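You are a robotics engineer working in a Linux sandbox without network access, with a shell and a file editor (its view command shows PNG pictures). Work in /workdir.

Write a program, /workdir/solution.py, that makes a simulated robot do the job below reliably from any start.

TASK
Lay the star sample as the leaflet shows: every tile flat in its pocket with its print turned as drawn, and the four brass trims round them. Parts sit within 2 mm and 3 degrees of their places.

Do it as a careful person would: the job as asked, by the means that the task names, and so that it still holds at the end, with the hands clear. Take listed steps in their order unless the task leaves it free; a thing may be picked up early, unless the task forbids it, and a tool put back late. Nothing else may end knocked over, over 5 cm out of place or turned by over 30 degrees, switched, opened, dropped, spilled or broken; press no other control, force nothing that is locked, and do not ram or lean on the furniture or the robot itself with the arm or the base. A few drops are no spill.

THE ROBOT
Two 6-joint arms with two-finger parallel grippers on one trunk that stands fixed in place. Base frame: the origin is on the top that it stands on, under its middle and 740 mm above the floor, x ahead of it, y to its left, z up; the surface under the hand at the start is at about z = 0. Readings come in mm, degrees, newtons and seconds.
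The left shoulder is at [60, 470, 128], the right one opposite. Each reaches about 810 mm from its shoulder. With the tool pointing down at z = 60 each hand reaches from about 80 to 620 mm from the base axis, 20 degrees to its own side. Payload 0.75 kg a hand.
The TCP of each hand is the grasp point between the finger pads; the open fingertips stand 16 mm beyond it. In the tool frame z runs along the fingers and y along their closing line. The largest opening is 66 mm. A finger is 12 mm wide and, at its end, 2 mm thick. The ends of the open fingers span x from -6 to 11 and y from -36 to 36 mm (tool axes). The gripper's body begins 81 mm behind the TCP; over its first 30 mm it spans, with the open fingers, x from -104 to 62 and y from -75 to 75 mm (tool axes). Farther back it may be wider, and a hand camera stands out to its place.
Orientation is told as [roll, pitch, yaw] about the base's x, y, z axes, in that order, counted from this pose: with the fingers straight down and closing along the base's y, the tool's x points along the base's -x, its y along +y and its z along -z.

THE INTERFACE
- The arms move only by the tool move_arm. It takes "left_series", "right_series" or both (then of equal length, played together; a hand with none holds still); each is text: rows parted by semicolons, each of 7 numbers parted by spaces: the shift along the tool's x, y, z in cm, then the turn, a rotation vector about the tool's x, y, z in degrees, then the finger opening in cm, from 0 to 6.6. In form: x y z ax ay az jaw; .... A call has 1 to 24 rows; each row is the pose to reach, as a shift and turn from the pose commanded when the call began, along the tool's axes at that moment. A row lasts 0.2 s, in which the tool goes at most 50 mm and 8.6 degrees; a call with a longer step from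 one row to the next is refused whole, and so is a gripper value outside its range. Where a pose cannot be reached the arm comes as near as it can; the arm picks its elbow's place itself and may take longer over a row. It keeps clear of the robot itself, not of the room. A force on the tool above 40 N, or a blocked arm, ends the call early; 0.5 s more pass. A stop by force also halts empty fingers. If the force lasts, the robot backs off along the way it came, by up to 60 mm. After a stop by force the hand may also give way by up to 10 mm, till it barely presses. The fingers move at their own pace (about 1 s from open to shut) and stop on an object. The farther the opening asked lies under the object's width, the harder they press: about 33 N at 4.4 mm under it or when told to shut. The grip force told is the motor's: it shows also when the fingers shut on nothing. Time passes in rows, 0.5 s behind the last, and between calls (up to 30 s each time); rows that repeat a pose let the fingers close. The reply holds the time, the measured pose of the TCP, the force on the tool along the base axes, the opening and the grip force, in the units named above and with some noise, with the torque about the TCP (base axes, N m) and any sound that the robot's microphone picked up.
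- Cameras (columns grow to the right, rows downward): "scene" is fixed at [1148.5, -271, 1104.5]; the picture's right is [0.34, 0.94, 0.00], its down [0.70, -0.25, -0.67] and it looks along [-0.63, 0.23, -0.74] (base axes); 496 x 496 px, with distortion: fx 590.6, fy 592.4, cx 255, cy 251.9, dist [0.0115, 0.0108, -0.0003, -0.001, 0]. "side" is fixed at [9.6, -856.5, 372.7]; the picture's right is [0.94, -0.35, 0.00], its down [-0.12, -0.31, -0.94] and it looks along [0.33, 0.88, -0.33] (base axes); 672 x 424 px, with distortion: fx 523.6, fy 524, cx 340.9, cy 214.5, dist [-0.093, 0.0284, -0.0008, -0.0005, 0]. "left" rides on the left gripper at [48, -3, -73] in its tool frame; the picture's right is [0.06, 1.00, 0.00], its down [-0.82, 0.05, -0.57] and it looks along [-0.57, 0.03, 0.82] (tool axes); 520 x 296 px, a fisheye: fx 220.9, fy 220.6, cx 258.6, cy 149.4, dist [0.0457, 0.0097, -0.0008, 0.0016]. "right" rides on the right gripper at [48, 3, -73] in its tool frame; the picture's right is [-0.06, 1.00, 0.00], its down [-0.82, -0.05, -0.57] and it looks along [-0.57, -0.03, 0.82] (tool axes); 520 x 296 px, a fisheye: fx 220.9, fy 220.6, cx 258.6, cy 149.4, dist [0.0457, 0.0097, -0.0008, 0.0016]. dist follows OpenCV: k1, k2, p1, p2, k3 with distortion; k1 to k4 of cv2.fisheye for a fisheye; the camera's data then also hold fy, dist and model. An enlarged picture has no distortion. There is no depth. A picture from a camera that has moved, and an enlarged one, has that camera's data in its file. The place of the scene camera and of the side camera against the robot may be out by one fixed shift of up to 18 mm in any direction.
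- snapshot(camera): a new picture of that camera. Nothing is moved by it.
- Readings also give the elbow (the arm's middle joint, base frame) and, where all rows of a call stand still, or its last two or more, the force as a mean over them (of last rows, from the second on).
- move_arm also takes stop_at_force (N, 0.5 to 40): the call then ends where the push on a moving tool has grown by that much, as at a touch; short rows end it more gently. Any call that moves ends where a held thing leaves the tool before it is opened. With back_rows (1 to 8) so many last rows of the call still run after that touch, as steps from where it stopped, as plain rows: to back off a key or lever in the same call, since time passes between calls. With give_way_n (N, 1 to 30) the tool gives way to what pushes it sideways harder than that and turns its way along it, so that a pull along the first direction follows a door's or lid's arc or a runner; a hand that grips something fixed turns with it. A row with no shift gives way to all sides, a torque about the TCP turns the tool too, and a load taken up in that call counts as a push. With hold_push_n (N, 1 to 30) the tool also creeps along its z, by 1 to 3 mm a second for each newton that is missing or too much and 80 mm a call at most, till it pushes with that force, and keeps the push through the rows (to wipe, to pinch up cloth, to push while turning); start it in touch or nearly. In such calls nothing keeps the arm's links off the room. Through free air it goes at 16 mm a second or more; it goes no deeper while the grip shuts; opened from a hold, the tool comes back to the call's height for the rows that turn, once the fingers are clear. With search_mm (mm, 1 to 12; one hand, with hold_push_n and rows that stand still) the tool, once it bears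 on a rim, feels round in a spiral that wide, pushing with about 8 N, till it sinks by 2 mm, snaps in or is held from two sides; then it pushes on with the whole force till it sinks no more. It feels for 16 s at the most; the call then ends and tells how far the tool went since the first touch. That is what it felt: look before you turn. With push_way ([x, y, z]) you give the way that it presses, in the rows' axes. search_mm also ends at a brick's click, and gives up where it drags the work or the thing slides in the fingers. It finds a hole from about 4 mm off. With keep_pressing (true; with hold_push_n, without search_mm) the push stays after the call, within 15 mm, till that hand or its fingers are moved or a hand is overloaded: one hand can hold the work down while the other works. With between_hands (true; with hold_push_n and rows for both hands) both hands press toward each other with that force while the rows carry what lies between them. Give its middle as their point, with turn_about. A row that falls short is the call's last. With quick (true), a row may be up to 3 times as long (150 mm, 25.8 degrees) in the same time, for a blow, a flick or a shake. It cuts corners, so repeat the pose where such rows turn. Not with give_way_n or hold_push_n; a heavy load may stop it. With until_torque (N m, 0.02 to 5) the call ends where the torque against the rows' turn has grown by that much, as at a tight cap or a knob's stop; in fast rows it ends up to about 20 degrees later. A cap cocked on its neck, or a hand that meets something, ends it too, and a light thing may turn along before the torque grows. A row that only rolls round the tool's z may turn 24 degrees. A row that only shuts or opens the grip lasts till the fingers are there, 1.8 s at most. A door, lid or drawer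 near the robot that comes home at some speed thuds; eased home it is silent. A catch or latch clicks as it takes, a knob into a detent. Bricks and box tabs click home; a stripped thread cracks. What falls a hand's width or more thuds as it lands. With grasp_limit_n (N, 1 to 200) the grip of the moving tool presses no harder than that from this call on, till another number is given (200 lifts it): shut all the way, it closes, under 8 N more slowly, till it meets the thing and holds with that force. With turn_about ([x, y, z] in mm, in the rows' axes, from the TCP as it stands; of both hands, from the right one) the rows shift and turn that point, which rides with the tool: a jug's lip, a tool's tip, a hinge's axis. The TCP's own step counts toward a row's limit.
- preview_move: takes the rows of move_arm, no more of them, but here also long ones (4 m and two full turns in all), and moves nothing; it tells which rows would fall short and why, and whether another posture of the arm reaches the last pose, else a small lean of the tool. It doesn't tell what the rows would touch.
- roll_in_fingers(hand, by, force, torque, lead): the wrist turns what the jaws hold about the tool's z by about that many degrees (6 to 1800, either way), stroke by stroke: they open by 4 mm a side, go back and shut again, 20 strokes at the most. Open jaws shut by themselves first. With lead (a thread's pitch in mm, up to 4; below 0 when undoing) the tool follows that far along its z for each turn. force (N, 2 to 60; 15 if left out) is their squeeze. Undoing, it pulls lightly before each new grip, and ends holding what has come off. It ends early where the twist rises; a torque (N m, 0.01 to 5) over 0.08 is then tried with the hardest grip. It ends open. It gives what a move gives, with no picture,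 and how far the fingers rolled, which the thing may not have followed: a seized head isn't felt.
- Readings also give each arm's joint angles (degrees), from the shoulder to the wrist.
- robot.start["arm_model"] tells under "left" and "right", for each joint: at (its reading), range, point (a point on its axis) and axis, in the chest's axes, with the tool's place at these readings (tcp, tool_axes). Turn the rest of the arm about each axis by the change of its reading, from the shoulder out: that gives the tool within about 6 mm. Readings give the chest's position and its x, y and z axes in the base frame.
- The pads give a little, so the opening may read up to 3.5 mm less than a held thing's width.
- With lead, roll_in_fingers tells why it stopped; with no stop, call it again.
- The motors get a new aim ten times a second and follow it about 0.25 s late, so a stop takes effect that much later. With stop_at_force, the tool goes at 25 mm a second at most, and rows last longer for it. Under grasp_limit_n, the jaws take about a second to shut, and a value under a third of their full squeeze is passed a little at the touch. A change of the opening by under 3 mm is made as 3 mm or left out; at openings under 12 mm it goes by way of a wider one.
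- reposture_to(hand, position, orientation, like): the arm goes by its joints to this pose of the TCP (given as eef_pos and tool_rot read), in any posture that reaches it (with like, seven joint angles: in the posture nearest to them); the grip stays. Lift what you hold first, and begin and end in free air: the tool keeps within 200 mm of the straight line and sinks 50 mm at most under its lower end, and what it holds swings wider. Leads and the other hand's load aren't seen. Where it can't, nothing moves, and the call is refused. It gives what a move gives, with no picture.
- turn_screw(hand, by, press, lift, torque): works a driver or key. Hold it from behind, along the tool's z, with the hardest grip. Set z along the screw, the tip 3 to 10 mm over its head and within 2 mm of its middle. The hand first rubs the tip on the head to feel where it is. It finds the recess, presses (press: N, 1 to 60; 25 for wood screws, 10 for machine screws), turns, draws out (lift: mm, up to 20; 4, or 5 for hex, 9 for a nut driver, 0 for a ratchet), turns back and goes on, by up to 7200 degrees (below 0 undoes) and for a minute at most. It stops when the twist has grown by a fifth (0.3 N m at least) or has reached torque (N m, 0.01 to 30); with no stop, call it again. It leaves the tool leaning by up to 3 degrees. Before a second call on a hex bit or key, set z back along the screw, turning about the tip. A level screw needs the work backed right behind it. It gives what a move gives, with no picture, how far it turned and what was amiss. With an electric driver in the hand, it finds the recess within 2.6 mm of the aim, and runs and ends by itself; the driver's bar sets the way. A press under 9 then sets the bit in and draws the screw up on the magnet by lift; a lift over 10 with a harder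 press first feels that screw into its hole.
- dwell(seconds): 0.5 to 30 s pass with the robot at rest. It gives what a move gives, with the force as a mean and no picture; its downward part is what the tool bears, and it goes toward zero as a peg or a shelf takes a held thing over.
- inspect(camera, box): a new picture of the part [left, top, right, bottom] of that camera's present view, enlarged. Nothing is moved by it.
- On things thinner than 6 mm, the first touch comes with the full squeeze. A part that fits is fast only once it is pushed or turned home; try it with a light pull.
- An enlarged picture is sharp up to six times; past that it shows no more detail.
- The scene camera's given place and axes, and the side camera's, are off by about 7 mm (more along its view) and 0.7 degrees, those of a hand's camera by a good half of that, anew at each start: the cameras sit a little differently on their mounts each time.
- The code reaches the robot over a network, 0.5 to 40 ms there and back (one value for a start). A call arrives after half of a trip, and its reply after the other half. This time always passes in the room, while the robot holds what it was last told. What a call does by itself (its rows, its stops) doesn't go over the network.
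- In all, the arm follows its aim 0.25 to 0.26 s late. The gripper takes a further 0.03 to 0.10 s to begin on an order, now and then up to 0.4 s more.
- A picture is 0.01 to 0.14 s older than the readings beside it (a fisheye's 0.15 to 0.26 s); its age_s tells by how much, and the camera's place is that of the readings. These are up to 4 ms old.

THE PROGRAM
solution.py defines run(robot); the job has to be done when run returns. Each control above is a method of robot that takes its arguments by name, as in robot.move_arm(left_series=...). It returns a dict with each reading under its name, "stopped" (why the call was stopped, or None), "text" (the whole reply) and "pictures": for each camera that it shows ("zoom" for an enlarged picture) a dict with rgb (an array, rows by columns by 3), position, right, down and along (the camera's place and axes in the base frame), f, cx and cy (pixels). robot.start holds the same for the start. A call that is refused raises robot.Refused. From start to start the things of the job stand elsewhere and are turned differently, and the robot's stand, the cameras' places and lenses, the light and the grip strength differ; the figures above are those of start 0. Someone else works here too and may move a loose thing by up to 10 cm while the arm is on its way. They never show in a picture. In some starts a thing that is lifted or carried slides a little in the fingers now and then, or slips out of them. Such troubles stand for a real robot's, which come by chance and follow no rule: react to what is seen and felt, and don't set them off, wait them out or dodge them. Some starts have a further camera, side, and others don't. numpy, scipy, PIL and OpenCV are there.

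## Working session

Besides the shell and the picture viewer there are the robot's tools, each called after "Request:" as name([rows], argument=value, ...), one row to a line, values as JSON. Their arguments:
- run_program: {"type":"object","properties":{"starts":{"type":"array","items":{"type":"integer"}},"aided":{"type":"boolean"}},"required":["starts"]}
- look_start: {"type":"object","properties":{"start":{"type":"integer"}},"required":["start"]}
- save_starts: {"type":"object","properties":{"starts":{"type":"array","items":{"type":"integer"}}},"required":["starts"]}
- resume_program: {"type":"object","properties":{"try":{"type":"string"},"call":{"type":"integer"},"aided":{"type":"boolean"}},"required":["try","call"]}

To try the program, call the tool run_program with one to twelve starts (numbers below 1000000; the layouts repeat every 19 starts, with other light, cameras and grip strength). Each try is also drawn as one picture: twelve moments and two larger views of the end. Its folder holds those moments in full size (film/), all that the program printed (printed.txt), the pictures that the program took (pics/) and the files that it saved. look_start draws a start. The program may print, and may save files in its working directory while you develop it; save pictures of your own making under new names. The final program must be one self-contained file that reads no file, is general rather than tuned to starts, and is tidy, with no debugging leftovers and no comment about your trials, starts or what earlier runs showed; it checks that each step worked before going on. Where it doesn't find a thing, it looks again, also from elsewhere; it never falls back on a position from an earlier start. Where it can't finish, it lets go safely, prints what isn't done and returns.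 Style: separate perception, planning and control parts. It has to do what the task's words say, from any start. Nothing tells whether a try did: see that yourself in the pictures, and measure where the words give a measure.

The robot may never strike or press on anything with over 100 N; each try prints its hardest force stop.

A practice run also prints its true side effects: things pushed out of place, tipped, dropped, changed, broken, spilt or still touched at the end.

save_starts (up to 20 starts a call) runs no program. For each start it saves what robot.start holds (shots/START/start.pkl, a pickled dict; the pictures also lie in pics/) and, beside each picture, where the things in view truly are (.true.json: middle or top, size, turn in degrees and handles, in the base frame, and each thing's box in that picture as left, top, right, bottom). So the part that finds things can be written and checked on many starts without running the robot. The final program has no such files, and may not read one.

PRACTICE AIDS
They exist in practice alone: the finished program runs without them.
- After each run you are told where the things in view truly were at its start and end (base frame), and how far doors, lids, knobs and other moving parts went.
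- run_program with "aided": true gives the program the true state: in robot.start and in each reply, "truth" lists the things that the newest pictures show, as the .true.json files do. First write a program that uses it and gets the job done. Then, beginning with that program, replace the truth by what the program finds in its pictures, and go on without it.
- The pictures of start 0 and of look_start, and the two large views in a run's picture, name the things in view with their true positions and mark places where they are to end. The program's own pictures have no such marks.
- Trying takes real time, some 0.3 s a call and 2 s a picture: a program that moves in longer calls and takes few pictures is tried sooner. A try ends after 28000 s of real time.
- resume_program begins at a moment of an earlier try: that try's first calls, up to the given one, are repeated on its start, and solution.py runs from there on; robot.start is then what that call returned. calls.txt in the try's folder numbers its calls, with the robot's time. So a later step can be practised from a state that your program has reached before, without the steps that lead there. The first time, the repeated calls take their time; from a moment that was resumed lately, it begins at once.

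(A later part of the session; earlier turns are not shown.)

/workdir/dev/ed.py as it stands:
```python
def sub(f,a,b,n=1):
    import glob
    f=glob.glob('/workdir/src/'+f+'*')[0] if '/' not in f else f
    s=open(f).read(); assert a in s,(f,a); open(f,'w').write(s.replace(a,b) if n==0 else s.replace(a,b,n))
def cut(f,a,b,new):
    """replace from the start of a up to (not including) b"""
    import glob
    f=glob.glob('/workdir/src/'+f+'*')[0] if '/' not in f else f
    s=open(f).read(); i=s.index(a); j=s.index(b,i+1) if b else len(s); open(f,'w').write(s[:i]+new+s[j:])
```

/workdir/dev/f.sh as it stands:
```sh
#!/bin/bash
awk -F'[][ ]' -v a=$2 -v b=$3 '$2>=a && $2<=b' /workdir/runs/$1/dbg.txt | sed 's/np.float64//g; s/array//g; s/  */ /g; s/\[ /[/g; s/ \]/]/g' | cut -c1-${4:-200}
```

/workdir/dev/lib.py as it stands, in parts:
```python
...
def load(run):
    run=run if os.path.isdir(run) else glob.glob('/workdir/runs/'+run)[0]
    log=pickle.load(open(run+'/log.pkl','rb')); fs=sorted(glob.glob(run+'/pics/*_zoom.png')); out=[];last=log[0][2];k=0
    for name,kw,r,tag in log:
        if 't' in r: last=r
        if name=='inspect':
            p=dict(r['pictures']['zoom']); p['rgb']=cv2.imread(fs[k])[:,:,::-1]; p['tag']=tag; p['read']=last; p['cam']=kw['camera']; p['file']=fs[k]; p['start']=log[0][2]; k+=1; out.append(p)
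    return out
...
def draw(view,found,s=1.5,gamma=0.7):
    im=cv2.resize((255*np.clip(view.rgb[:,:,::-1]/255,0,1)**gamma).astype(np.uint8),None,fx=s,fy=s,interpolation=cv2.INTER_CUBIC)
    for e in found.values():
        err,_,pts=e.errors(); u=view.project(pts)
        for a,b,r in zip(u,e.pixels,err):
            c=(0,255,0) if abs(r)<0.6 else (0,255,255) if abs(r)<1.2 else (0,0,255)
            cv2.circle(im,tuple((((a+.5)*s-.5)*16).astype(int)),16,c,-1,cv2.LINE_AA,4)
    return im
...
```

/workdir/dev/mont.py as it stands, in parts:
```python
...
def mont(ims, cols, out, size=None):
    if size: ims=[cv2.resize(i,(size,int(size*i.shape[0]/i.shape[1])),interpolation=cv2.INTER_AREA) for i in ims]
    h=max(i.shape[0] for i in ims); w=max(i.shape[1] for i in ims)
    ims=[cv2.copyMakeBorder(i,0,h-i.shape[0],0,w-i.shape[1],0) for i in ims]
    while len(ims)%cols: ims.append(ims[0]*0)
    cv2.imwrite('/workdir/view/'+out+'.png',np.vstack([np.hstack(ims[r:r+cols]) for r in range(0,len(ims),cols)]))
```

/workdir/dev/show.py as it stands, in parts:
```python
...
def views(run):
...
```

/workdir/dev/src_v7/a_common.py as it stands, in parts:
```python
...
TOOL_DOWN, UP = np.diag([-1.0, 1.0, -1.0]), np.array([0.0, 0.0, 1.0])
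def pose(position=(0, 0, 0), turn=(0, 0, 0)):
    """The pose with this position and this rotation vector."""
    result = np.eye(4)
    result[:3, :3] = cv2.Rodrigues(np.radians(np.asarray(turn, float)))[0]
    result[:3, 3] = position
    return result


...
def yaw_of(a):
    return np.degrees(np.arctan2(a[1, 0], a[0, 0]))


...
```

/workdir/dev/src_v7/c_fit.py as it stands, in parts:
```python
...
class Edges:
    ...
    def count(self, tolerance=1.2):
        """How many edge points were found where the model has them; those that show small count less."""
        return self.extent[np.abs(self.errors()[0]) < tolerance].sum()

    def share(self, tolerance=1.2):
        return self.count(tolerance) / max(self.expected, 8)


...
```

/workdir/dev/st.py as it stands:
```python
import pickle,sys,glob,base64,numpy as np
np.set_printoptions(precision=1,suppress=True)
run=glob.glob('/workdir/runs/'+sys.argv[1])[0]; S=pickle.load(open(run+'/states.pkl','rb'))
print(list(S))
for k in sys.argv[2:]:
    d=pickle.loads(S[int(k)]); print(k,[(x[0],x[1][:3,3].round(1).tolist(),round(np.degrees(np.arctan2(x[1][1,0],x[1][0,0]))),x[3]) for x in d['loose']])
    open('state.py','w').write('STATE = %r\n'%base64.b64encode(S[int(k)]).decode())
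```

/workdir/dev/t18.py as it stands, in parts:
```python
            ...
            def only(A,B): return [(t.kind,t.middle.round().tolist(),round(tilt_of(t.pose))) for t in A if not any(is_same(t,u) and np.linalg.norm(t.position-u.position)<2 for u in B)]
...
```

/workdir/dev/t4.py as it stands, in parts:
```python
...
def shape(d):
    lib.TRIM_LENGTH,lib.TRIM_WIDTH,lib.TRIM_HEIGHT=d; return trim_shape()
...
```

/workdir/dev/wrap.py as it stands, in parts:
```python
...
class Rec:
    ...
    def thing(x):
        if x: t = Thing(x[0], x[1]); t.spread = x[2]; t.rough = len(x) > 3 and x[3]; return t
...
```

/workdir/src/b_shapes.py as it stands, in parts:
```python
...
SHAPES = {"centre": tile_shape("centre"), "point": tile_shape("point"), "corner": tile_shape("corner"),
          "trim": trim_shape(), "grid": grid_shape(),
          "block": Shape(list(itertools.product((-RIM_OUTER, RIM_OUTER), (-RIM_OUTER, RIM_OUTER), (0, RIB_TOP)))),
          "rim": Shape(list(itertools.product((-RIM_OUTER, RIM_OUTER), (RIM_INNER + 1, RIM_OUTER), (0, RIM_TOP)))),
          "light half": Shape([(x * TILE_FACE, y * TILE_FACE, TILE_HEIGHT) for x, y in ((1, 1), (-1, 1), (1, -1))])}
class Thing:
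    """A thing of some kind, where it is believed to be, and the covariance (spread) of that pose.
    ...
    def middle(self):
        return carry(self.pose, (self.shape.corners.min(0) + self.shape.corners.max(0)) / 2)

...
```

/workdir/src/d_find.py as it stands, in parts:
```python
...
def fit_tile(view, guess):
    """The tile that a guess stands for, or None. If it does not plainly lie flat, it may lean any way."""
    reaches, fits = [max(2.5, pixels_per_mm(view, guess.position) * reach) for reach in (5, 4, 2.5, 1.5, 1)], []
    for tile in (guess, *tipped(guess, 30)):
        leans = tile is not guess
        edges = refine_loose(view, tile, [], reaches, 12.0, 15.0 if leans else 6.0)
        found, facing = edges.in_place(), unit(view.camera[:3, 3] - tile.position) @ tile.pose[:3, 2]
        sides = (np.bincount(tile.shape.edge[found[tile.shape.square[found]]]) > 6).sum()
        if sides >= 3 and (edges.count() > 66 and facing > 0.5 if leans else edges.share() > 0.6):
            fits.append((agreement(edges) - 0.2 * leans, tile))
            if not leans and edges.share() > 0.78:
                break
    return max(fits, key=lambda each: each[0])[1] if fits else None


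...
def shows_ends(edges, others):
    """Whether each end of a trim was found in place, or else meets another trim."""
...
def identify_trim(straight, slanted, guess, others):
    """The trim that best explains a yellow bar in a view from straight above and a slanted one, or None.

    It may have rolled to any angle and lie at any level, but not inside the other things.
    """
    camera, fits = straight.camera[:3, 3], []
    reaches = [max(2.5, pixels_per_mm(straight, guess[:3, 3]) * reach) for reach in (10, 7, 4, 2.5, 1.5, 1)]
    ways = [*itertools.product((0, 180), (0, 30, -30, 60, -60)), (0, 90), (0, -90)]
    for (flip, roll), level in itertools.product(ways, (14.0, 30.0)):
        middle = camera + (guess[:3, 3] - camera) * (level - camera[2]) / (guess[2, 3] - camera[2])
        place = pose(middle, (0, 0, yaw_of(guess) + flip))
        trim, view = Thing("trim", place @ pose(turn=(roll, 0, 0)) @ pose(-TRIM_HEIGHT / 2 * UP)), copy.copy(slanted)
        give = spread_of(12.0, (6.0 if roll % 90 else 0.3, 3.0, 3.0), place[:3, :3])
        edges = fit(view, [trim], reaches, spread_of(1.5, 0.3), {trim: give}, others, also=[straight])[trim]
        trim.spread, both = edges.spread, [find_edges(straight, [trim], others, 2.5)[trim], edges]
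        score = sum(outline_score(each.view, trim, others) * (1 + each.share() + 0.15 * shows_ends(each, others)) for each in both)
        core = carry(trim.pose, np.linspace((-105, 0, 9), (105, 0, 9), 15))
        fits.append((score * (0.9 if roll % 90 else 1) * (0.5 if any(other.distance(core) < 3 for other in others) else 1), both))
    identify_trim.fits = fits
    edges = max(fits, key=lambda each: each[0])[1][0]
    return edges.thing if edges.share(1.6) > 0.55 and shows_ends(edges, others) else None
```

View /workdir/view/a.png

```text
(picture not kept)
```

```bash
cd /workdir/dev; diff -rq src_v7 ../src; cat t18.out; pgrep -af t18; cat t27.py; ls ../runs/029_*/studies.pkl
```

```text
Files src_v7/b_shapes.py and ../src/b_shapes.py differ
Files src_v7/d_find.py and ../src/d_find.py differ
Files src_v7/e_kin.py and ../src/e_kin.py differ
Files src_v7/f_plan.py and ../src/f_plan.py differ
Files src_v7/g_arm.py and ../src/g_arm.py differ
Files src_v7/h_bench.py and ../src/h_bench.py differ
Files src_v7/i_hands.py and ../src/i_hands.py differ
Files src_v7/j_job.py and ../src/j_job.py differ
from show import *
get,N=views('028_start18'); V={}
for n in (224,225,226,227,244,261,263):
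    v,f=get(n); g=[x for x in f if x['things'][0][0]=='grid'][-1]; v.tool=g['tool']; G=g['things'][0][1]; laid=[Thing(k,P) for k,P,c,e in g['things'][1:]]; V[n]=v
    print(n,carry(inverse(G),v.camera[:3,3]))
solids=[Thing("grid", G, SHAPES["block"]),*(Thing("grid", G @ pose(turn=yaw * UP), SHAPES["rim"]) for yaw in (0, 90, 180, 270))]
for a,b in ((224,225),(224,261),(244,226)):
    bar=bar_guesses(V[a],V[a].camera[:3,3],180,[t for t in laid if t.kind=='trim'])[0]
    t0=time.time(); seen=identify_trim(V[a],V[b],bar,laid+solids)
    print(a,b,'%.1f s'%(time.time()-t0),' '.join('%.0f/%.2f/%.2f/%.0f/%.0f' % (s / 8, e[0].share(), e[1].share(), np.degrees(np.arctan2(e[0].thing.pose[2, 1], e[0].thing.pose[2, 2])), e[0].thing.middle[2]) for s, e in sorted(identify_trim.fits, key=lambda x: -x[0])[:6]), seen and seen.middle)
../runs/029_start42/studies.pkl
../runs/029_start45/studies.pkl
../runs/029_start49/studies.pkl
../runs/029_start51/studies.pkl
```

```bash
cd /workdir/dev; cat > e15.py <<'E'
from ed import *
sub('d_','''    It may have rolled to any angle and lie at any level, but not inside the other things.
''','''    It may have rolled to any angle and lie low, high or sloping, but not inside the other things.
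''')
sub('d_','''    for (flip, roll), level in itertools.product(ways, (14.0, 30.0)):''','''    for (flip, roll), (level, slope) in itertools.product(ways, ((14, 0), (30, 0), (22, 7), (22, -7))):''')
sub('d_','''        place = pose(middle, (0, 0, yaw_of(guess) + flip))
''','''        place = pose(middle, (0, 0, yaw_of(guess) + flip)) @ pose(turn=(0, slope, 0))
''')
E
python3 e15.py; cat > t32.py <<'E'
from show import *
for run in sys.argv[1:]:
    run,*only=run.split(':')
    get,N=views(run); S=pickle.load(open(f'/workdir/runs/{run}/studies.pkl','rb'))
    for k,s in enumerate(S):
        if only and str(k) not in only[0].split(','): continue
        V=[]
        for n,T in s['views']:
            v,f=get(n); v.tool=T; V.append(v)
        if len(V)<3 and not only: continue
        G=s['grid']; known=[Thing(a,b) for a,b in s['known']]+[Thing("grid", G, SHAPES["block"]),*(Thing("grid", G @ pose(turn=yaw * UP), SHAPES["rim"]) for yaw in (0, 90, 180, 270))]
        for other in V[1:]:
            t0=time.time(); seen=identify_trim(V[0],other,s['place'],known)
            def roll(P): return np.degrees(np.arctan2(P[2,1],P[2,2]))
            print(run[-2:],k,V[0].number,other.number,s['place'][:2,3],'%.0fs'%(time.time()-t0),' '.join('%.0f/%.2f/%.2f/r%.0f/z%.0f/p%.0f' % (sc / 8, e[0].share(), e[1].share(), roll(e[0].thing.pose), e[0].thing.middle[2], np.degrees(e[0].thing.pose[2,0])) for sc, e in sorted(identify_trim.fits, key=lambda x: -x[0])[:3]), 'OK' if seen else 'none', 'was', s['seen'] is not None and 'r%.0f'%roll(s['seen']),flush=True)
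E
timeout 560 python3 t32.py 029_start51:4,5,6,7,8,9 029_start49 029_start45 2>&1 | cut -c1-200
```

```text
Traceback (most recent call last):
  File "/workdir/dev/t32.py", line 15, in <module>
    print(run[-2:],k,V[0].number,other.number,s['place'][:2,3],'%.0fs'%(time.time()-t0),' '.join('%.0f/%.2f/%.2f/r%.0f/z%.0f/p%.0f' % (sc / 8, e[0].share(), e[1].share(), roll(e[0].thing.pose), e[0].t
                     ^^^^^^^^^^^
AttributeError: 'View' object has no attribute 'number'
```

```bash
cd /workdir/dev; sed -i 's/v,f=get(n); v.tool=T; V.append(v)/v,f=get(n); v.tool=T; v.number=n; V.append(v)/' t32.py; timeout 570 python3 t32.py 029_start51 029_start49 029_start45 2>&1 | cut -c1-200
```

```text
51 5 201 202 [264.38 180.23] 5s 5133/0.98/1.00/r0/z28/p-0 4061/0.87/0.72/r-0/z30/p0 3507/0.47/0.76/r90/z25/p-1 OK was r0
51 5 201 203 [264.38 180.23] 5s 4879/0.97/0.95/r-0/z29/p-0 4878/0.97/0.95/r-0/z28/p-0 3878/0.86/0.77/r0/z30/p0 OK was r0
51 6 227 228 [370.16 365.28] 5s 4035/0.59/0.97/r-0/z21/p0 3983/0.53/0.97/r-0/z21/p1 3345/0.49/0.83/r0/z17/p-0 OK was r-0
51 6 227 229 [370.16 365.28] 5s 4360/0.74/1.00/r-0/z23/p1 4352/0.73/1.00/r-0/z23/p1 3943/0.38/1.00/r-0/z23/p3 OK was r-0
51 7 251 252 [225.46 -74.92] 5s 5539/0.93/0.84/r90/z23/p8 4755/0.92/0.73/r-90/z22/p8 4390/0.83/0.67/r28/z22/p-8 OK was False
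51 7 251 253 [225.46 -74.92] 5s 3679/0.92/0.86/r90/z23/p8 3245/0.90/0.77/r-90/z25/p8 2869/0.65/0.71/r29/z26/p7 OK was False
51 8 254 255 [222.46 -77.92] 5s 5456/0.93/0.81/r90/z22/p8 4602/0.85/0.73/r-90/z22/p8 4268/0.83/0.74/r-28/z22/p8 OK was r-90
51 8 254 256 [222.46 -77.92] 5s 3693/0.92/0.85/r90/z23/p8 3279/0.89/0.77/r-90/z26/p8 2806/0.54/0.72/r29/z25/p7 OK was r-90
51 9 264 265 [223.   -76.58] 5s 5525/0.95/0.84/r90/z23/p8 4717/0.90/0.76/r-90/z23/p8 4286/0.86/0.73/r-28/z23/p8 OK was r-90
51 9 264 266 [223.   -76.58] 5s 3578/0.90/0.68/r90/z23/p8 3176/0.90/0.62/r-90/z25/p8 2868/0.69/0.57/r29/z26/p8 OK was r-90
51 10 273 274 [225.87 -75.3 ] 4s 5499/0.95/0.83/r90/z23/p8 4761/0.93/0.76/r-90/z23/p8 4174/0.83/0.71/r-28/z22/p8 OK was r-90
51 10 273 275 [225.87 -75.3 ] 4s 3654/0.94/0.70/r90/z23/p8 3187/0.92/0.61/r-90/z25/p8 2641/0.65/0.59/r29/z27/p7 OK was r-90
51 11 280 281 [225.08 -76.58] 5s 5639/0.93/0.84/r90/z23/p8 4806/0.87/0.75/r-90/z24/p8 4298/0.80/0.68/r28/z24/p-8 OK was r-90
51 11 280 282 [225.08 -76.58] 5s 3791/0.95/0.70/r90/z23/p8 3220/0.88/0.60/r-90/z24/p8 2707/0.48/0.51/r61/z24/p-8 OK was r-90
51 12 285 286 [222.76 -76.01] 5s 5530/0.94/0.82/r90/z23/p8 4783/0.92/0.75/r-90/z23/p8 4432/0.82/0.70/r28/z23/p-8 OK was r-90
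51 12 285 287 [222.76 -76.01] 5s 3672/0.94/0.79/r90/z23/p8 3257/0.92/0.72/r-90/z26/p8 3069/0.81/0.68/r28/z26/p8 OK was r-90
51 13 294 295 [223.34 -78.4 ] 5s 5483/0.95/0.82/r90/z22/p8 4670/0.88/0.73/r-90/z22/p8 4450/0.83/0.70/r28/z22/p-8 OK was r-90
51 13 294 296 [223.34 -78.4 ] 5s 3726/0.93/0.77/r90/z23/p8 3216/0.90/0.67/r-90/z24/p8 2928/0.65/0.65/r30/z25/p7 OK was r-90
51 14 304 305 [225.57 -89.99] 5s 5029/0.97/0.60/r90/z20/p6 4604/1.00/0.53/r-90/z20/p7 3952/0.63/0.72/r-61/z21/p6 OK was False
51 14 304 306 [225.57 -89.99] 5s 3324/0.88/0.81/r90/z24/p6 3243/0.93/0.78/r-90/z22/p6 2889/0.50/0.54/r33/z18/p-6 none was False
51 15 307 308 [225.57 -89.99] 5s 4916/0.94/0.56/r90/z20/p6 4592/0.98/0.60/r-90/z19/p7 3837/0.86/0.51/r-28/z20/p7 OK was r-90
51 15 307 309 [225.57 -89.99] 5s 3501/0.96/0.80/r90/z20/p7 3175/0.94/0.76/r-90/z22/p6 2787/0.64/0.66/r61/z21/p-7 OK was r-90
51 16 315 316 [223.71 -87.48] 5s 4938/0.96/0.61/r90/z20/p6 4495/1.00/0.56/r-90/z19/p7 4210/0.66/0.73/r60/z20/p-6 OK was r-90
51 16 315 317 [223.71 -87.48] 5s 3194/0.90/0.80/r90/z23/p6 3134/0.94/0.81/r-90/z22/p7 2805/0.66/0.71/r62/z21/p-7 none was r-90
51 17 321 322 [224.5 -87.2] 5s 5017/0.96/0.62/r90/z20/p6 4533/0.99/0.54/r-90/z19/p7 4302/0.69/0.73/r60/z20/p-6 OK was r-90
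51 17 321 323 [224.5 -87.2] 5s 3204/0.87/0.82/r90/z25/p6 3163/0.94/0.79/r-90/z22/p6 2794/0.50/0.56/r33/z18/p-6 none was r-90
51 18 327 328 [224.21 -89.38] 5s 5068/0.97/0.65/r90/z20/p6 4543/1.00/0.52/r-90/z21/p7 4363/0.68/0.78/r61/z20/p-6 OK was False
51 18 327 329 [224.21 -89.38] 5s 3225/0.89/0.80/r90/z23/p6 3130/0.94/0.82/r-90/z21/p6 2808/0.65/0.73/r62/z21/p-7 none was False
51 19 330 331 [227.21 -89.38] 5s 5054/0.97/0.65/r90/z20/p6 4510/1.00/0.53/r-90/z20/p7 3837/0.85/0.63/r-28/z20/p6 OK was r-90
51 19 330 332 [227.21 -89.38] 5s 3195/0.94/0.82/r-90/z22/p6 3188/0.88/0.79/r90/z23/p6 2842/0.80/0.72/r28/z23/p6 OK was r-90
51 20 335 336 [227.05 -87.92] 5s 4893/0.96/0.52/r90/z20/p6 4445/0.94/0.53/r-90/z19/p7 3662/0.46/0.57/r61/z22/p6 OK was r-90
51 20 335 337 [227.05 -87.92] 5s 3204/0.89/0.63/r90/z25/p6 3070/0.93/0.59/r-90/z23/p6 2572/0.85/0.06/r-28/z20/p7 none was r-90
51 21 342 343 [225.73 -88.73] 5s 4976/0.96/0.63/r90/z19/p6 4494/1.00/0.53/r-90/z19/p7 3676/0.65/0.61/r-59/z18/p-7 OK was r-90
51 21 342 344 [225.73 -88.73] 5s 3224/0.89/0.81/r90/z23/p6 3151/0.93/0.82/r-90/z22/p6 2843/0.78/0.75/r29/z23/p6 none was r-90
51 22 350 351 [224.55 -87.86] 5s 4759/0.95/0.45/r90/z19/p6 4501/0.98/0.52/r-90/z19/p7 3860/0.51/0.68/r59/z20/p-6 OK was r-90
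51 22 350 352 [224.55 -87.86] 5s 3464/0.97/0.79/r90/z20/p6 3134/0.94/0.77/r-90/z22/p6 2737/0.60/0.65/r61/z21/p-7 OK was r-90
51 23 357 358 [226.55 -87.69] 5s 5138/0.97/0.67/r90/z20/p6 4601/0.94/0.64/r-90/z20/p7 3790/0.64/0.66/r-61/z20/p6 OK was False
51 23 357 359 [226.55 -87.69] 5s 3209/0.88/0.80/r90/z23/p6 3163/0.93/0.80/r-90/z21/p6 2777/0.63/0.68/r62/z21/p-7 none was False
51 24 360 361 [226.55 -87.69] 5s 4894/0.94/0.55/r90/z19/p6 4485/0.94/0.58/r-90/z19/p7 3676/0.48/0.57/r61/z21/p7 OK was r-90
51 24 360 362 [226.55 -87.69] 5s 3458/0.97/0.82/r90/z20/p7 3096/0.93/0.80/r-90/z21/p7 2780/0.65/0.69/r62/z21/p-7 OK was r-90
51 25 367 368 [226.01 -88.32] 5s 4993/0.97/0.62/r90/z20/p6 4428/1.00/0.50/r-90/z20/p7 3670/0.77/0.22/r29/z24/p-7 OK was False
51 25 367 369 [226.01 -88.32] 5s 3191/0.88/0.78/r90/z23/p6 3110/0.94/0.77/r-90/z22/p6 2745/0.64/0.66/r62/z21/p-7 none was False
51 26 370 371 [226.01 -88.32] 5s 4961/0.94/0.62/r90/z20/p6 4330/0.99/0.52/r-90/z20/p7 3627/0.43/0.55/r61/z23/p7 OK was r-90
51 26 370 372 [226.01 -88.32] 5s 3160/0.88/0.80/r90/z24/p6 3146/0.94/0.80/r-90/z23/p6 2322/0.44/0.72/r30/z26/p6 none was r-90
51 27 377 378 [224.63 -88.39] 5s 4918/0.96/0.57/r90/z20/p7 4543/0.94/0.60/r-90/z20/p7 4287/0.71/0.72/r61/z20/p-6 OK was r-90
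51 27 377 379 [224.63 -88.39] 5s 3226/0.90/0.82/r90/z25/p6 3130/0.93/0.78/r-90/z22/p6 2689/0.75/0.74/r28/z24/p6 none was r-90
51 28 385 386 [226.62 -89.24] 4s 5036/0.96/0.63/r90/z20/p6 4474/0.99/0.51/r-90/z22/p7 3643/0.82/0.46/r-29/z23/p7 OK was False
51 28 385 387 [226.62 -89.24] 5s 3278/0.90/0.82/r90/z24/p6 3267/0.99/0.81/r-90/z23/p6 2798/0.62/0.68/r61/z21/p-7 none was False
51 29 388 389 [226.62 -89.24] 5s 5046/0.97/0.64/r90/z20/p6 4447/0.99/0.51/r-90/z21/p7 3758/0.84/0.52/r-27/z21/p7 OK was False
51 29 388 390 [226.62 -89.24] 5s 3410/0.96/0.83/r90/z20/p7 3226/1.00/0.80/r-90/z22/p7 2682/0.55/0.68/r61/z21/p-7 OK was False
51 30 391 392 [226.62 -89.24] 5s 5010/0.96/0.61/r90/z20/p6 4492/1.00/0.53/r-90/z21/p7 3734/0.85/0.52/r-28/z21/p7 OK was r-90
51 30 391 393 [226.62 -89.24] 5s 3259/0.90/0.83/r90/z24/p6 3190/1.00/0.84/r-90/z23/p7 2848/0.54/0.57/r32/z18/p-6 none was r-90
51 31 398 399 [224.08 -88.28] 5s 5007/0.96/0.59/r90/z19/p6 4497/1.00/0.50/r-90/z19/p7 4224/0.61/0.70/r60/z20/p-6 OK was r-90
51 31 398 400 [224.08 -88.28] 5s 3490/0.96/0.82/r90/z21/p7 3280/0.99/0.79/r-90/z22/p6 2848/0.66/0.67/r61/z21/p-7 OK was r-90
51 32 405 406 [224.65 -87.44] 5s 4975/0.95/0.60/r90/z20/p6 4516/0.98/0.53/r-90/z20/p7 3981/0.63/0.71/r60/z20/p-6 OK was r-90
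51 32 405 407 [224.65 -87.44] 5s 3434/0.96/0.78/r90/z20/p7 3113/0.94/0.73/r-90/z22/p6 2771/0.67/0.65/r61/z21/p-7 OK was r-90
51 33 413 414 [224.9  -88.77] 5s 4943/0.94/0.59/r90/z20/p6 4326/0.98/0.50/r-90/z21/p7 4019/0.68/0.66/r60/z20/p-6 OK was r-90
51 33 413 415 [224.9  -88.77] 5s 3163/0.89/0.64/r90/z24/p6 3088/0.94/0.61/r-90/z22/p6 2757/0.50/0.46/r33/z18/p-6 none was r-90
51 34 420 421 [224.11 -88.55] 5s 4911/0.95/0.53/r90/z19/p6 4617/0.98/0.59/r-90/z19/p7 4189/0.56/0.70/r60/z20/p-7 OK was r-90
51 34 420 422 [224.11 -88.55] 5s 3543/0.97/0.83/r90/z20/p7 3163/0.94/0.80/r-90/z21/p7 2863/0.65/0.67/r62/z21/p-7 OK was r-90
51 35 427 428 [224.17 -87.54] 5s 4985/0.96/0.62/r90/z20/p6 4532/0.99/0.52/r-90/z20/p7 4318/0.68/0.72/r60/z20/p-6 OK was r-90
51 35 427 429 [224.17 -87.54] 5s 3064/0.93/0.59/r-90/z22/p7 2933/0.89/0.29/r90/z24/p8 2754/0.65/0.57/r62/z21/p-7 OK was r-90
51 36 432 433 [224.21 -88.59] 4s 4984/0.94/0.60/r90/z21/p7 4610/0.99/0.59/r-90/z20/p7 4370/0.72/0.75/r60/z21/p-7 OK was r-90
51 36 432 434 [224.21 -88.59] 5s 3473/0.96/0.81/r90/z20/p6 3148/0.94/0.83/r-90/z20/p6 2862/0.71/0.69/r62/z21/p-7 OK was r-90
51 37 437 438 [226.11 -89.02] 4s 5047/0.96/0.63/r90/z20/p6 4316/0.97/0.52/r-90/z20/p7 3757/0.60/0.67/r-60/z21/p6 OK was r-90
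51 37 437 439 [226.11 -89.02] 5s 3479/0.96/0.77/r90/z20/p7 3098/0.93/0.75/r-90/z22/p7 2801/0.66/0.64/r62/z21/p-7 OK was r-90
51 38 445 446 [225.13 -87.6 ] 4s 4946/0.95/0.58/r90/z20/p7 4514/0.99/0.52/r-90/z20/p7 4226/0.67/0.72/r60/z20/p-6 OK was False
51 38 445 447 [225.13 -87.6 ] 5s 3457/0.97/0.82/r90/z20/p7 3076/0.94/0.81/r-90/z21/p7 2832/0.71/0.69/r62/z21/p-7 OK was False
51 39 448 449 [225.13 -87.6 ] 4s 5064/0.96/0.65/r90/z20/p6 4591/0.94/0.63/r-90/z20/p7 4320/0.70/0.73/r61/z20/p-6 OK was r-90
51 39 448 450 [225.13 -87.6 ] 4s 3459/0.97/0.84/r90/z20/p7 3113/0.93/0.84/r-90/z21/p6 2801/0.65/0.70/r63/z21/p-7 OK was r-90
49 5 226 227 [350.21 115.84] 4s 1842/0.99/0.97/r0/z22/p-0 1742/0.98/0.96/r0/z25/p-0 1547/0.95/0.94/r-29/z25/p0 OK was r0
49 5 226 228 [350.21 115.84] 4s 3382/0.90/0.79/r-0/z23/p-0 2826/0.42/0.69/r-0/z25/p-0 2056/1.00/1.00/r0/z22/p-0 none was r0
49 6 252 253 [371.27 -44.21] 4s 2934/0.78/0.78/r0/z36/p1 2877/0.81/0.66/r0/z37/p1 2301/0.68/0.50/r-0/z37/p-1 OK was r0
49 6 252 254 [371.27 -44.21] 4s 4053/0.76/0.88/r-0/z38/p1 3109/0.65/0.72/r0/z38/p-1 2525/0.20/0.45/r-90/z37/p-1 OK was r0
45 7 220 221 [148.55  28.99] 5s 4920/1.00/0.99/r90/z7/p-0 4920/1.00/0.99/r90/z7/p-0 3991/0.85/0.80/r28/z8/p0 OK was r90
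45 7 220 222 [148.55  28.99] 4s 5310/1.00/1.00/r90/z7/p-0 5278/1.00/1.00/r90/z7/p-0 4279/0.86/0.79/r29/z10/p-0 OK was r90
```

```bash
cd /workdir/dev; ./f.sh 029_start42 839 1020 170 | grep -v " miss \|pushed\| lifted\| above\| end \|gripped"; python3 st.py 029_start42 1018 | tail -1; ./f.sh 029_start42 1186 1215 170 | head; cat t18.out
```

```text
[839 p313 t1647] FOUND ('trim', ([326. , -133.11, 34.79]), 163, 0)
[845 p315 t1666] study [340.88 -381.78] 3248/0.84/0.72/-0/12 3049/0.85/0.33/0/15 2416/0.91/0.05/0/20 2348/0.43/0.47/90/13 2347/0.45/0.87/-60/20 2268/0.05/0.82/60/11 None
[851 p317 t1686] study [337.88 -381.78] 3449/0.81/0.79/-0/13 3203/0.86/0.38/0/15 2297/0.43/0.47/90/14 2264/0.02/0.75/-62/14 2219/0.05/0.83/59/12 2053/0.40/0.82/60/21 None
[857 p319 t1705] study [337.88 -381.78] 3388/0.82/0.73/-0/12 3146/0.86/0.35/0/15 2370/0.44/0.87/-61/19 2262/0.42/0.47/90/15 2261/0.06/0.82/59/11 2028/0.40/0.82/60/20 None
[862 p321 t1720] study [337.88 -384.78] 3933/0.87/0.90/-0/18 3550/0.39/0.90/-0/17 3377/0.76/0.81/0/13 2522/0.06/0.86/59/10 2334/0.44/0.42/90/11 2206/0.07/0.77/60/13 (([33
[867 p323 t1737] study [453. -446.84] 3990/0.86/0.96/-0/15 3275/0.71/0.78/0/13 2201/0.09/0.81/60/9 2134/0.02/0.65/-61/12 2108/0.36/0.39/90/10 2056/0.05/0.75/60/14 None
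[873 p325 t1760] study [453. -446.84] 3894/0.81/0.92/-0/15 3251/0.70/0.73/0/12 2229/0.06/0.81/60/9 2158/0.38/0.40/90/10 2117/0.16/0.43/-90/12 2107/0.05/0.82/60/14 None
[879 p327 t1783] study [453. -446.84] 3693/0.82/0.87/-0/13 3242/0.69/0.73/0/12 2231/0.10/0.81/60/9 2108/0.32/0.38/90/10 2051/0.02/0.57/-61/11 2012/0.06/0.73/60/14 None
[884 p329 t1799] study [450. -449.84] 3769/0.79/0.91/0/16 3365/0.75/0.80/-0/14 3288/0.94/0.38/-0/18 2318/0.01/0.87/-58/17 2268/0.06/0.82/60/10 2181/0.14/0.47/90/14 None
[884 p329 t1799] right the trim of step 6 at (-114, 0) mm from the grid's middle from [325.97 -133.1 25.79] yaw 0 lean 10 gap 7.0 shift 0 slot yaw 90
[898 p335 t1823] over held 0.99 seen [0.27 0.01 -0.26 -0.01 0.15 -0.01] -> [0.02 -0. -0.01 0.04] grid 0.85 [0.66 -0.85 -0.13 -0.37]
[915 p343 t1840] misfit [0.61 1.05] [-0.16 0.63 0.29 -0. 0.27 -0.07] grid 0.98 [0.04 0. 0. 0.01]
[921 p345 t1860] study [453. -446.84] 3906/0.81/0.88/-0/15 3299/0.70/0.73/0/12 2289/0.05/0.81/60/9 2172/0.02/0.65/-60/13 2151/0.17/0.44/-90/12 2105/0.37/0.39/90/10 None
[927 p347 t1883] study [453. -446.84] 3801/0.87/0.88/-0/13 3319/0.70/0.73/0/12 2284/0.07/0.82/60/10 2168/0.18/0.45/-90/11 2120/0.03/0.57/-60/11 2111/0.34/0.38/90/10 None
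[933 p349 t1906] study [456. -446.84] 3951/0.79/0.96/-0/15 3270/0.70/0.75/0/13 2256/0.02/0.72/-61/13 2233/0.07/0.82/59/10 2137/0.37/0.40/90/10 2074/0.06/0.77/60/14 None
[938 p351 t1922] study [450. -449.84] 3787/0.78/0.91/0/15 3373/0.73/0.80/-0/13 3032/0.80/0.34/-0/17 2304/0.06/0.83/60/10 2283/0.29/0.50/90/14 2131/0.32/0.84/-61/21 None
[938 p351 t1922] right the trim of step 6 at (-0, -114) mm from the grid's middle from [337.55 -384.66 8.73] yaw 180 lean 10 gap 7.0 shift 0 slot yaw -0
[952 p357 t1944] over held 0.99 seen [-0.05 0.12 -0.1 0.03 -0.21 -0.1] -> [-0.03 0.11 -0.1 -0.14] grid 0.88 [-0.15 0.3 0.41 -0.32]
[971 p366 t1963] misfit [0.2 0.87] [-0.06 0.43 0.1 0. -0.21 0.12] grid 0.80 [0.25 0.04 0.1 -0.01]
[977 p368 t1985] study [453. -446.84] 3949/0.82/0.96/-0/15 3260/0.69/0.73/0/12 2406/0.08/0.82/60/9 2080/0.16/0.42/-90/12 2064/0.02/0.58/-61/11 2057/0.34/0.39/90/10 None
[983 p370 t2007] study [453. -446.84] 3586/0.81/0.78/-0/14 3302/0.69/0.75/0/13 2373/0.36/0.41/-90/11 2312/0.17/0.82/60/10 2052/0.03/0.53/-60/12 2047/0.06/0.74/60/14 None
[989 p372 t2030] study [456. -446.84] 3690/0.81/0.88/-0/13 3296/0.69/0.76/0/13 2363/0.34/0.43/-90/12 2287/0.17/0.82/60/10 2263/0.46/0.45/90/8 2194/0.02/0.72/-61/13 None
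[994 p374 t2046] study [453. -449.84] 3770/0.79/0.91/0/15 3439/0.75/0.80/-0/13 3021/0.83/0.33/-0/17 2396/0.05/0.84/58/12 2296/0.14/0.87/-59/20 2242/0.37/0.45/90/14 None
[994 p374 t2046] MISHAP no trim part can be taken
[1001 p376 t2064] study [453. -446.84] 3978/0.82/0.96/-0/15 3240/0.70/0.74/0/13 2278/0.05/0.82/60/9 2156/0.02/0.66/-61/12 2144/0.34/0.40/90/10 2055/0.15/0.40/-90/11 None
[1007 p378 t2087] study [456. -446.84] 3924/0.81/0.89/-0/15 3362/0.70/0.79/0/14 2312/0.43/0.46/90/9 2275/0.15/0.80/59/11 2270/0.38/0.42/-90/12 2214/0.02/0.66/-60/13 None
[1013 p380 t2110] study [453. -446.84] 3749/0.86/0.87/-0/14 3251/0.69/0.73/0/12 2239/0.06/0.82/60/9 2114/0.33/0.39/90/10 2074/0.18/0.41/-90/11 2053/0.02/0.55/-61/11 None
[1018 p382 t2125] study [450. -449.84] 3378/0.79/0.90/0/15 3040/0.76/0.81/-0/13 2780/0.80/0.36/-0/16 2058/0.38/0.47/90/13 2043/0.01/0.87/-60/14 1904/0.05/0.83/60/10 None
[1018 p382 t2125] MISHAP no trim part can be taken
[31, 48, 75, 101, 130, 153, 176, 193, 214, 233, 259, 280, 314, 336, 362, 383, 404, 430, 451, 475, 513, 610, 694, 767, 839, 915, 971, 996, 1020, 1043, 1068, 1092, 1116, 1139, 1164, 1188, 1236, 1268, 1295, 1339]
[1186 p438 t2670] study [450. -449.84] 3083/0.76/0.82/0/13 2485/0.95/0.04/-0/19 2420/0.47/0.78/90/12 2389/0.15/0.89/-90/17 2298/0.48/0.35/0/20 2111/0.28/0.79/90/24 None
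[1186 p438 t2670] MISHAP no trim part can be taken
[1193 p440 t2686] study [453. -446.84] 3650/0.82/0.88/-0/13 3245/0.70/0.74/0/12 2204/0.05/0.80/60/10 2096/0.18/0.42/-90/12 2068/0.31/0.39/90/10 2052/0.06/0.76/60/14 None
[1199 p442 t2709] study [453. -446.84] 3812/0.93/0.88/-0/14 3276/0.69/0.72/0/12 2261/0.08/0.82/60/9 2100/0.32/0.39/90/10 2092/0.17/0.41/-90/11 2071/0.02/0.57/-61/12 None
[1205 p444 t2732] study [453. -446.84] 4018/0.81/0.96/-0/15 3322/0.70/0.75/0/13 2268/0.07/0.82/60/9 2165/0.38/0.37/90/10 2157/0.03/0.66/-61/12 2115/0.06/0.82/60/14 None
[1209 p446 t2740] study [450. -449.84] 3527/0.97/0.80/-0/19 3502/0.94/0.80/-0/19 2849/0.87/0.65/0/18 1745/0.56/0.95/-29/20 1558/0.55/0.38/-0/35 1461/0.47/0.15/90/9 (([453
[1209 p446 t2740] right the trim of step 6 at (114, -0) mm from the grid's middle from [453.53 -449.64 9.61] yaw 0 lean 10 gap 7.0 shift -25 slot yaw -90
[1211 p447 t2748] end part 1.00 seen [3.31 2.05 0.55 -0.04 0.31 0.07] -> [2.57 1.69 0.19] z 7.4 tilt 1.1
[1213 p448 t2750] above part 0.99 seen [0.08 0.09 -0.05 0.07 -0.62 0.05] -> [0.13 0.07 0.36] z 8.4 tilt 0.9
[1215 p449 t2752] miss [-0.03 0.41 -11.15 0.09 -0.25 0.07] part 0.97 seen [-0.02 0.57 -0.12 0.05 -0.43 0.16] -> [0.04 0.43 0.12] z 8.8 tilt 0.7
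029_start43 29 6 4 1.5 1.5 s new [('centre', [301.0, 171.0, 16.0], 26), ('point', [237.0, 219.0, 20.0], 30)] old []
029_start43 33 6 4 1.4 1.5 s new [('point', [381.0, 223.0, 25.0], 17), ('centre', [303.0, 171.0, 19.0], 26)] old []
029_start43 34 8 7 1.3 1.4 s new [('centre', [298.0, 171.0, 20.0], 24)] old []
029_start43 38 5 4 1.3 1.3 s new [('centre', [296.0, 171.0, 20.0], 26)] old []
029_start43 45 6 5 1.5 1.6 s new [('centre', [300.0, 171.0, 19.0], 28)] old []
029_start43 61 7 6 1.3 1.3 s new [('centre', [299.0, 172.0, 20.0], 24)] old []
029_start43 65 4 3 1.5 1.5 s new [('centre', [297.0, 171.0, 20.0], 26)] old []
029_start43 72 5 4 1.4 1.4 s new [('centre', [299.0, 170.0, 21.0], 27)] old []
029_start43 88 6 5 1.4 1.4 s new [('centre', [299.0, 171.0, 19.0], 24)] old []
029_start43 92 4 3 1.5 1.5 s new [('centre', [297.0, 170.0, 21.0], 27)] old []
029_start43 99 5 4 1.4 1.3 s new [('centre', [301.0, 169.0, 20.0], 27)] old []
029_start43 104 6 5 1.3 1.3 s new [('centre', [299.0, 172.0, 20.0], 24)] old []
029_start43 108 4 3 1.4 1.4 s new [('centre', [298.0, 171.0, 20.0], 27)] old []
029_start43 115 5 4 1.3 1.4 s new [('centre', [299.0, 170.0, 20.0], 28)] old []
029_start43 120 6 5 1.3 1.3 s new [('centre', [298.0, 172.0, 20.0], 24)] old []
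029_start43 124 4 3 1.6 1.5 s new [('centre', [297.0, 171.0, 21.0], 27)] old []
029_start43 131 5 4 1.5 1.4 s new [('centre', [300.0, 169.0, 21.0], 27)] old []
029_start43 136 6 5 1.2 1.2 s new [('centre', [299.0, 172.0, 19.0], 24)] old []
029_start43 140 4 3 1.5 1.5 s new [('centre', [296.0, 171.0, 20.0], 27)] old []
029_start43 147 5 4 1.3 1.4 s new [('centre', [299.0, 170.0, 20.0], 28)] old []
029_start43 152 6 5 1.1 1.1 s new [('centre', [298.0, 172.0, 21.0], 25)] old []
029_start43 156 4 3 1.3 1.4 s new [('centre', [297.0, 170.0, 20.0], 27)] old []
029_start43 163 5 4 1.2 1.4 s new [('centre', [299.0, 170.0, 21.0], 27)] old []Traceback (most recent call last):
  File "/workdir/dev/st.py", line 6, in <module>
    d=pickle.loads(S[int(k)]); print(k,[(x[0],x[1][:3,3].round(1).tolist(),round(np.degrees(np.arctan2(x[1][1,0],x[1][0,0]))),x[3]) for x in d['loose']])
                   ~^^^^^^^^
KeyError: 1018
```

```bash
cd /workdir/dev; pkill -f t18.py; cat > e16.py <<'E'
from ed import *
sub('d_','''        if sides >= 3 and (edges.count() > 66 and facing > 0.5 if leans else edges.share() > 0.6):
''','''        in_full_view = edges.expected > 0.9 * len(tile.shape.point) and facing > 0.5
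        if sides >= 3 and (in_full_view and edges.share() > 0.67 if leans else edges.share() > 0.6):
''')
E
python3 e16.py; cat > t33.py <<'E'
from show import *
ims=[]
for a in sys.argv[1:]:
    run,n=a.split(':'); get,N=views(run); S=pickle.load(open(f'/workdir/runs/{run}/studies.pkl','rb'))
    s=[s for s in S if s['views'][0][0]==int(n)][0]; V=[]
    for n,T in s['views'][:2]:
        v,f=get(n); v.tool=T; V.append(v)
    G=s['grid']; known=[Thing(a,b) for a,b in s['known']]+[Thing("grid", G, SHAPES["block"]),*(Thing("grid", G @ pose(turn=yaw * UP), SHAPES["rim"]) for yaw in (0, 90, 180, 270))]
    seen=identify_trim(V[0],V[1],s['place'],known)
    for sc,e in sorted(identify_trim.fits,key=lambda x:-x[0])[:3]: print(a,'%.0f'%(sc/8),e[0].thing.middle,e[0].thing.pose[2,:3],'%.2f %.2f'%(e[0].share(),e[1].share()),[shows_ends(x,known) for x in e])
    e=max(identify_trim.fits,key=lambda x:x[0])[1]
    ims+=[draw(x.view,{0:x},2.0) for x in e]
mont(ims,2,'a')
E
python3 t33.py 029_start42:322 029_start42:314
```

```text
029_start42:322 3990 [ 451.78 -447.52   15.34] [ 0.01 -0.    1.  ] 0.86 0.96 [False, True]
029_start42:322 3275 [ 459.7  -446.4    13.05] [-0.  0.  1.] 0.71 0.78 [False, False]
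029_start42:322 2523 [ 446.68 -451.41   22.72] [ 0.15 -0.47  0.87] 0.51 0.13 [True, True]
029_start42:314 3248 [ 347.48 -381.78   11.7 ] [ 0. -0.  1.] 0.84 0.72 [False, False]
029_start42:314 3049 [ 339.22 -381.58   14.67] [0.03 0.   1.  ] 0.85 0.33 [False, True]
029_start42:314 2416 [ 339.64 -381.7    19.54] [-0.01  0.    1.  ] 0.91 0.05 [True, False]
```

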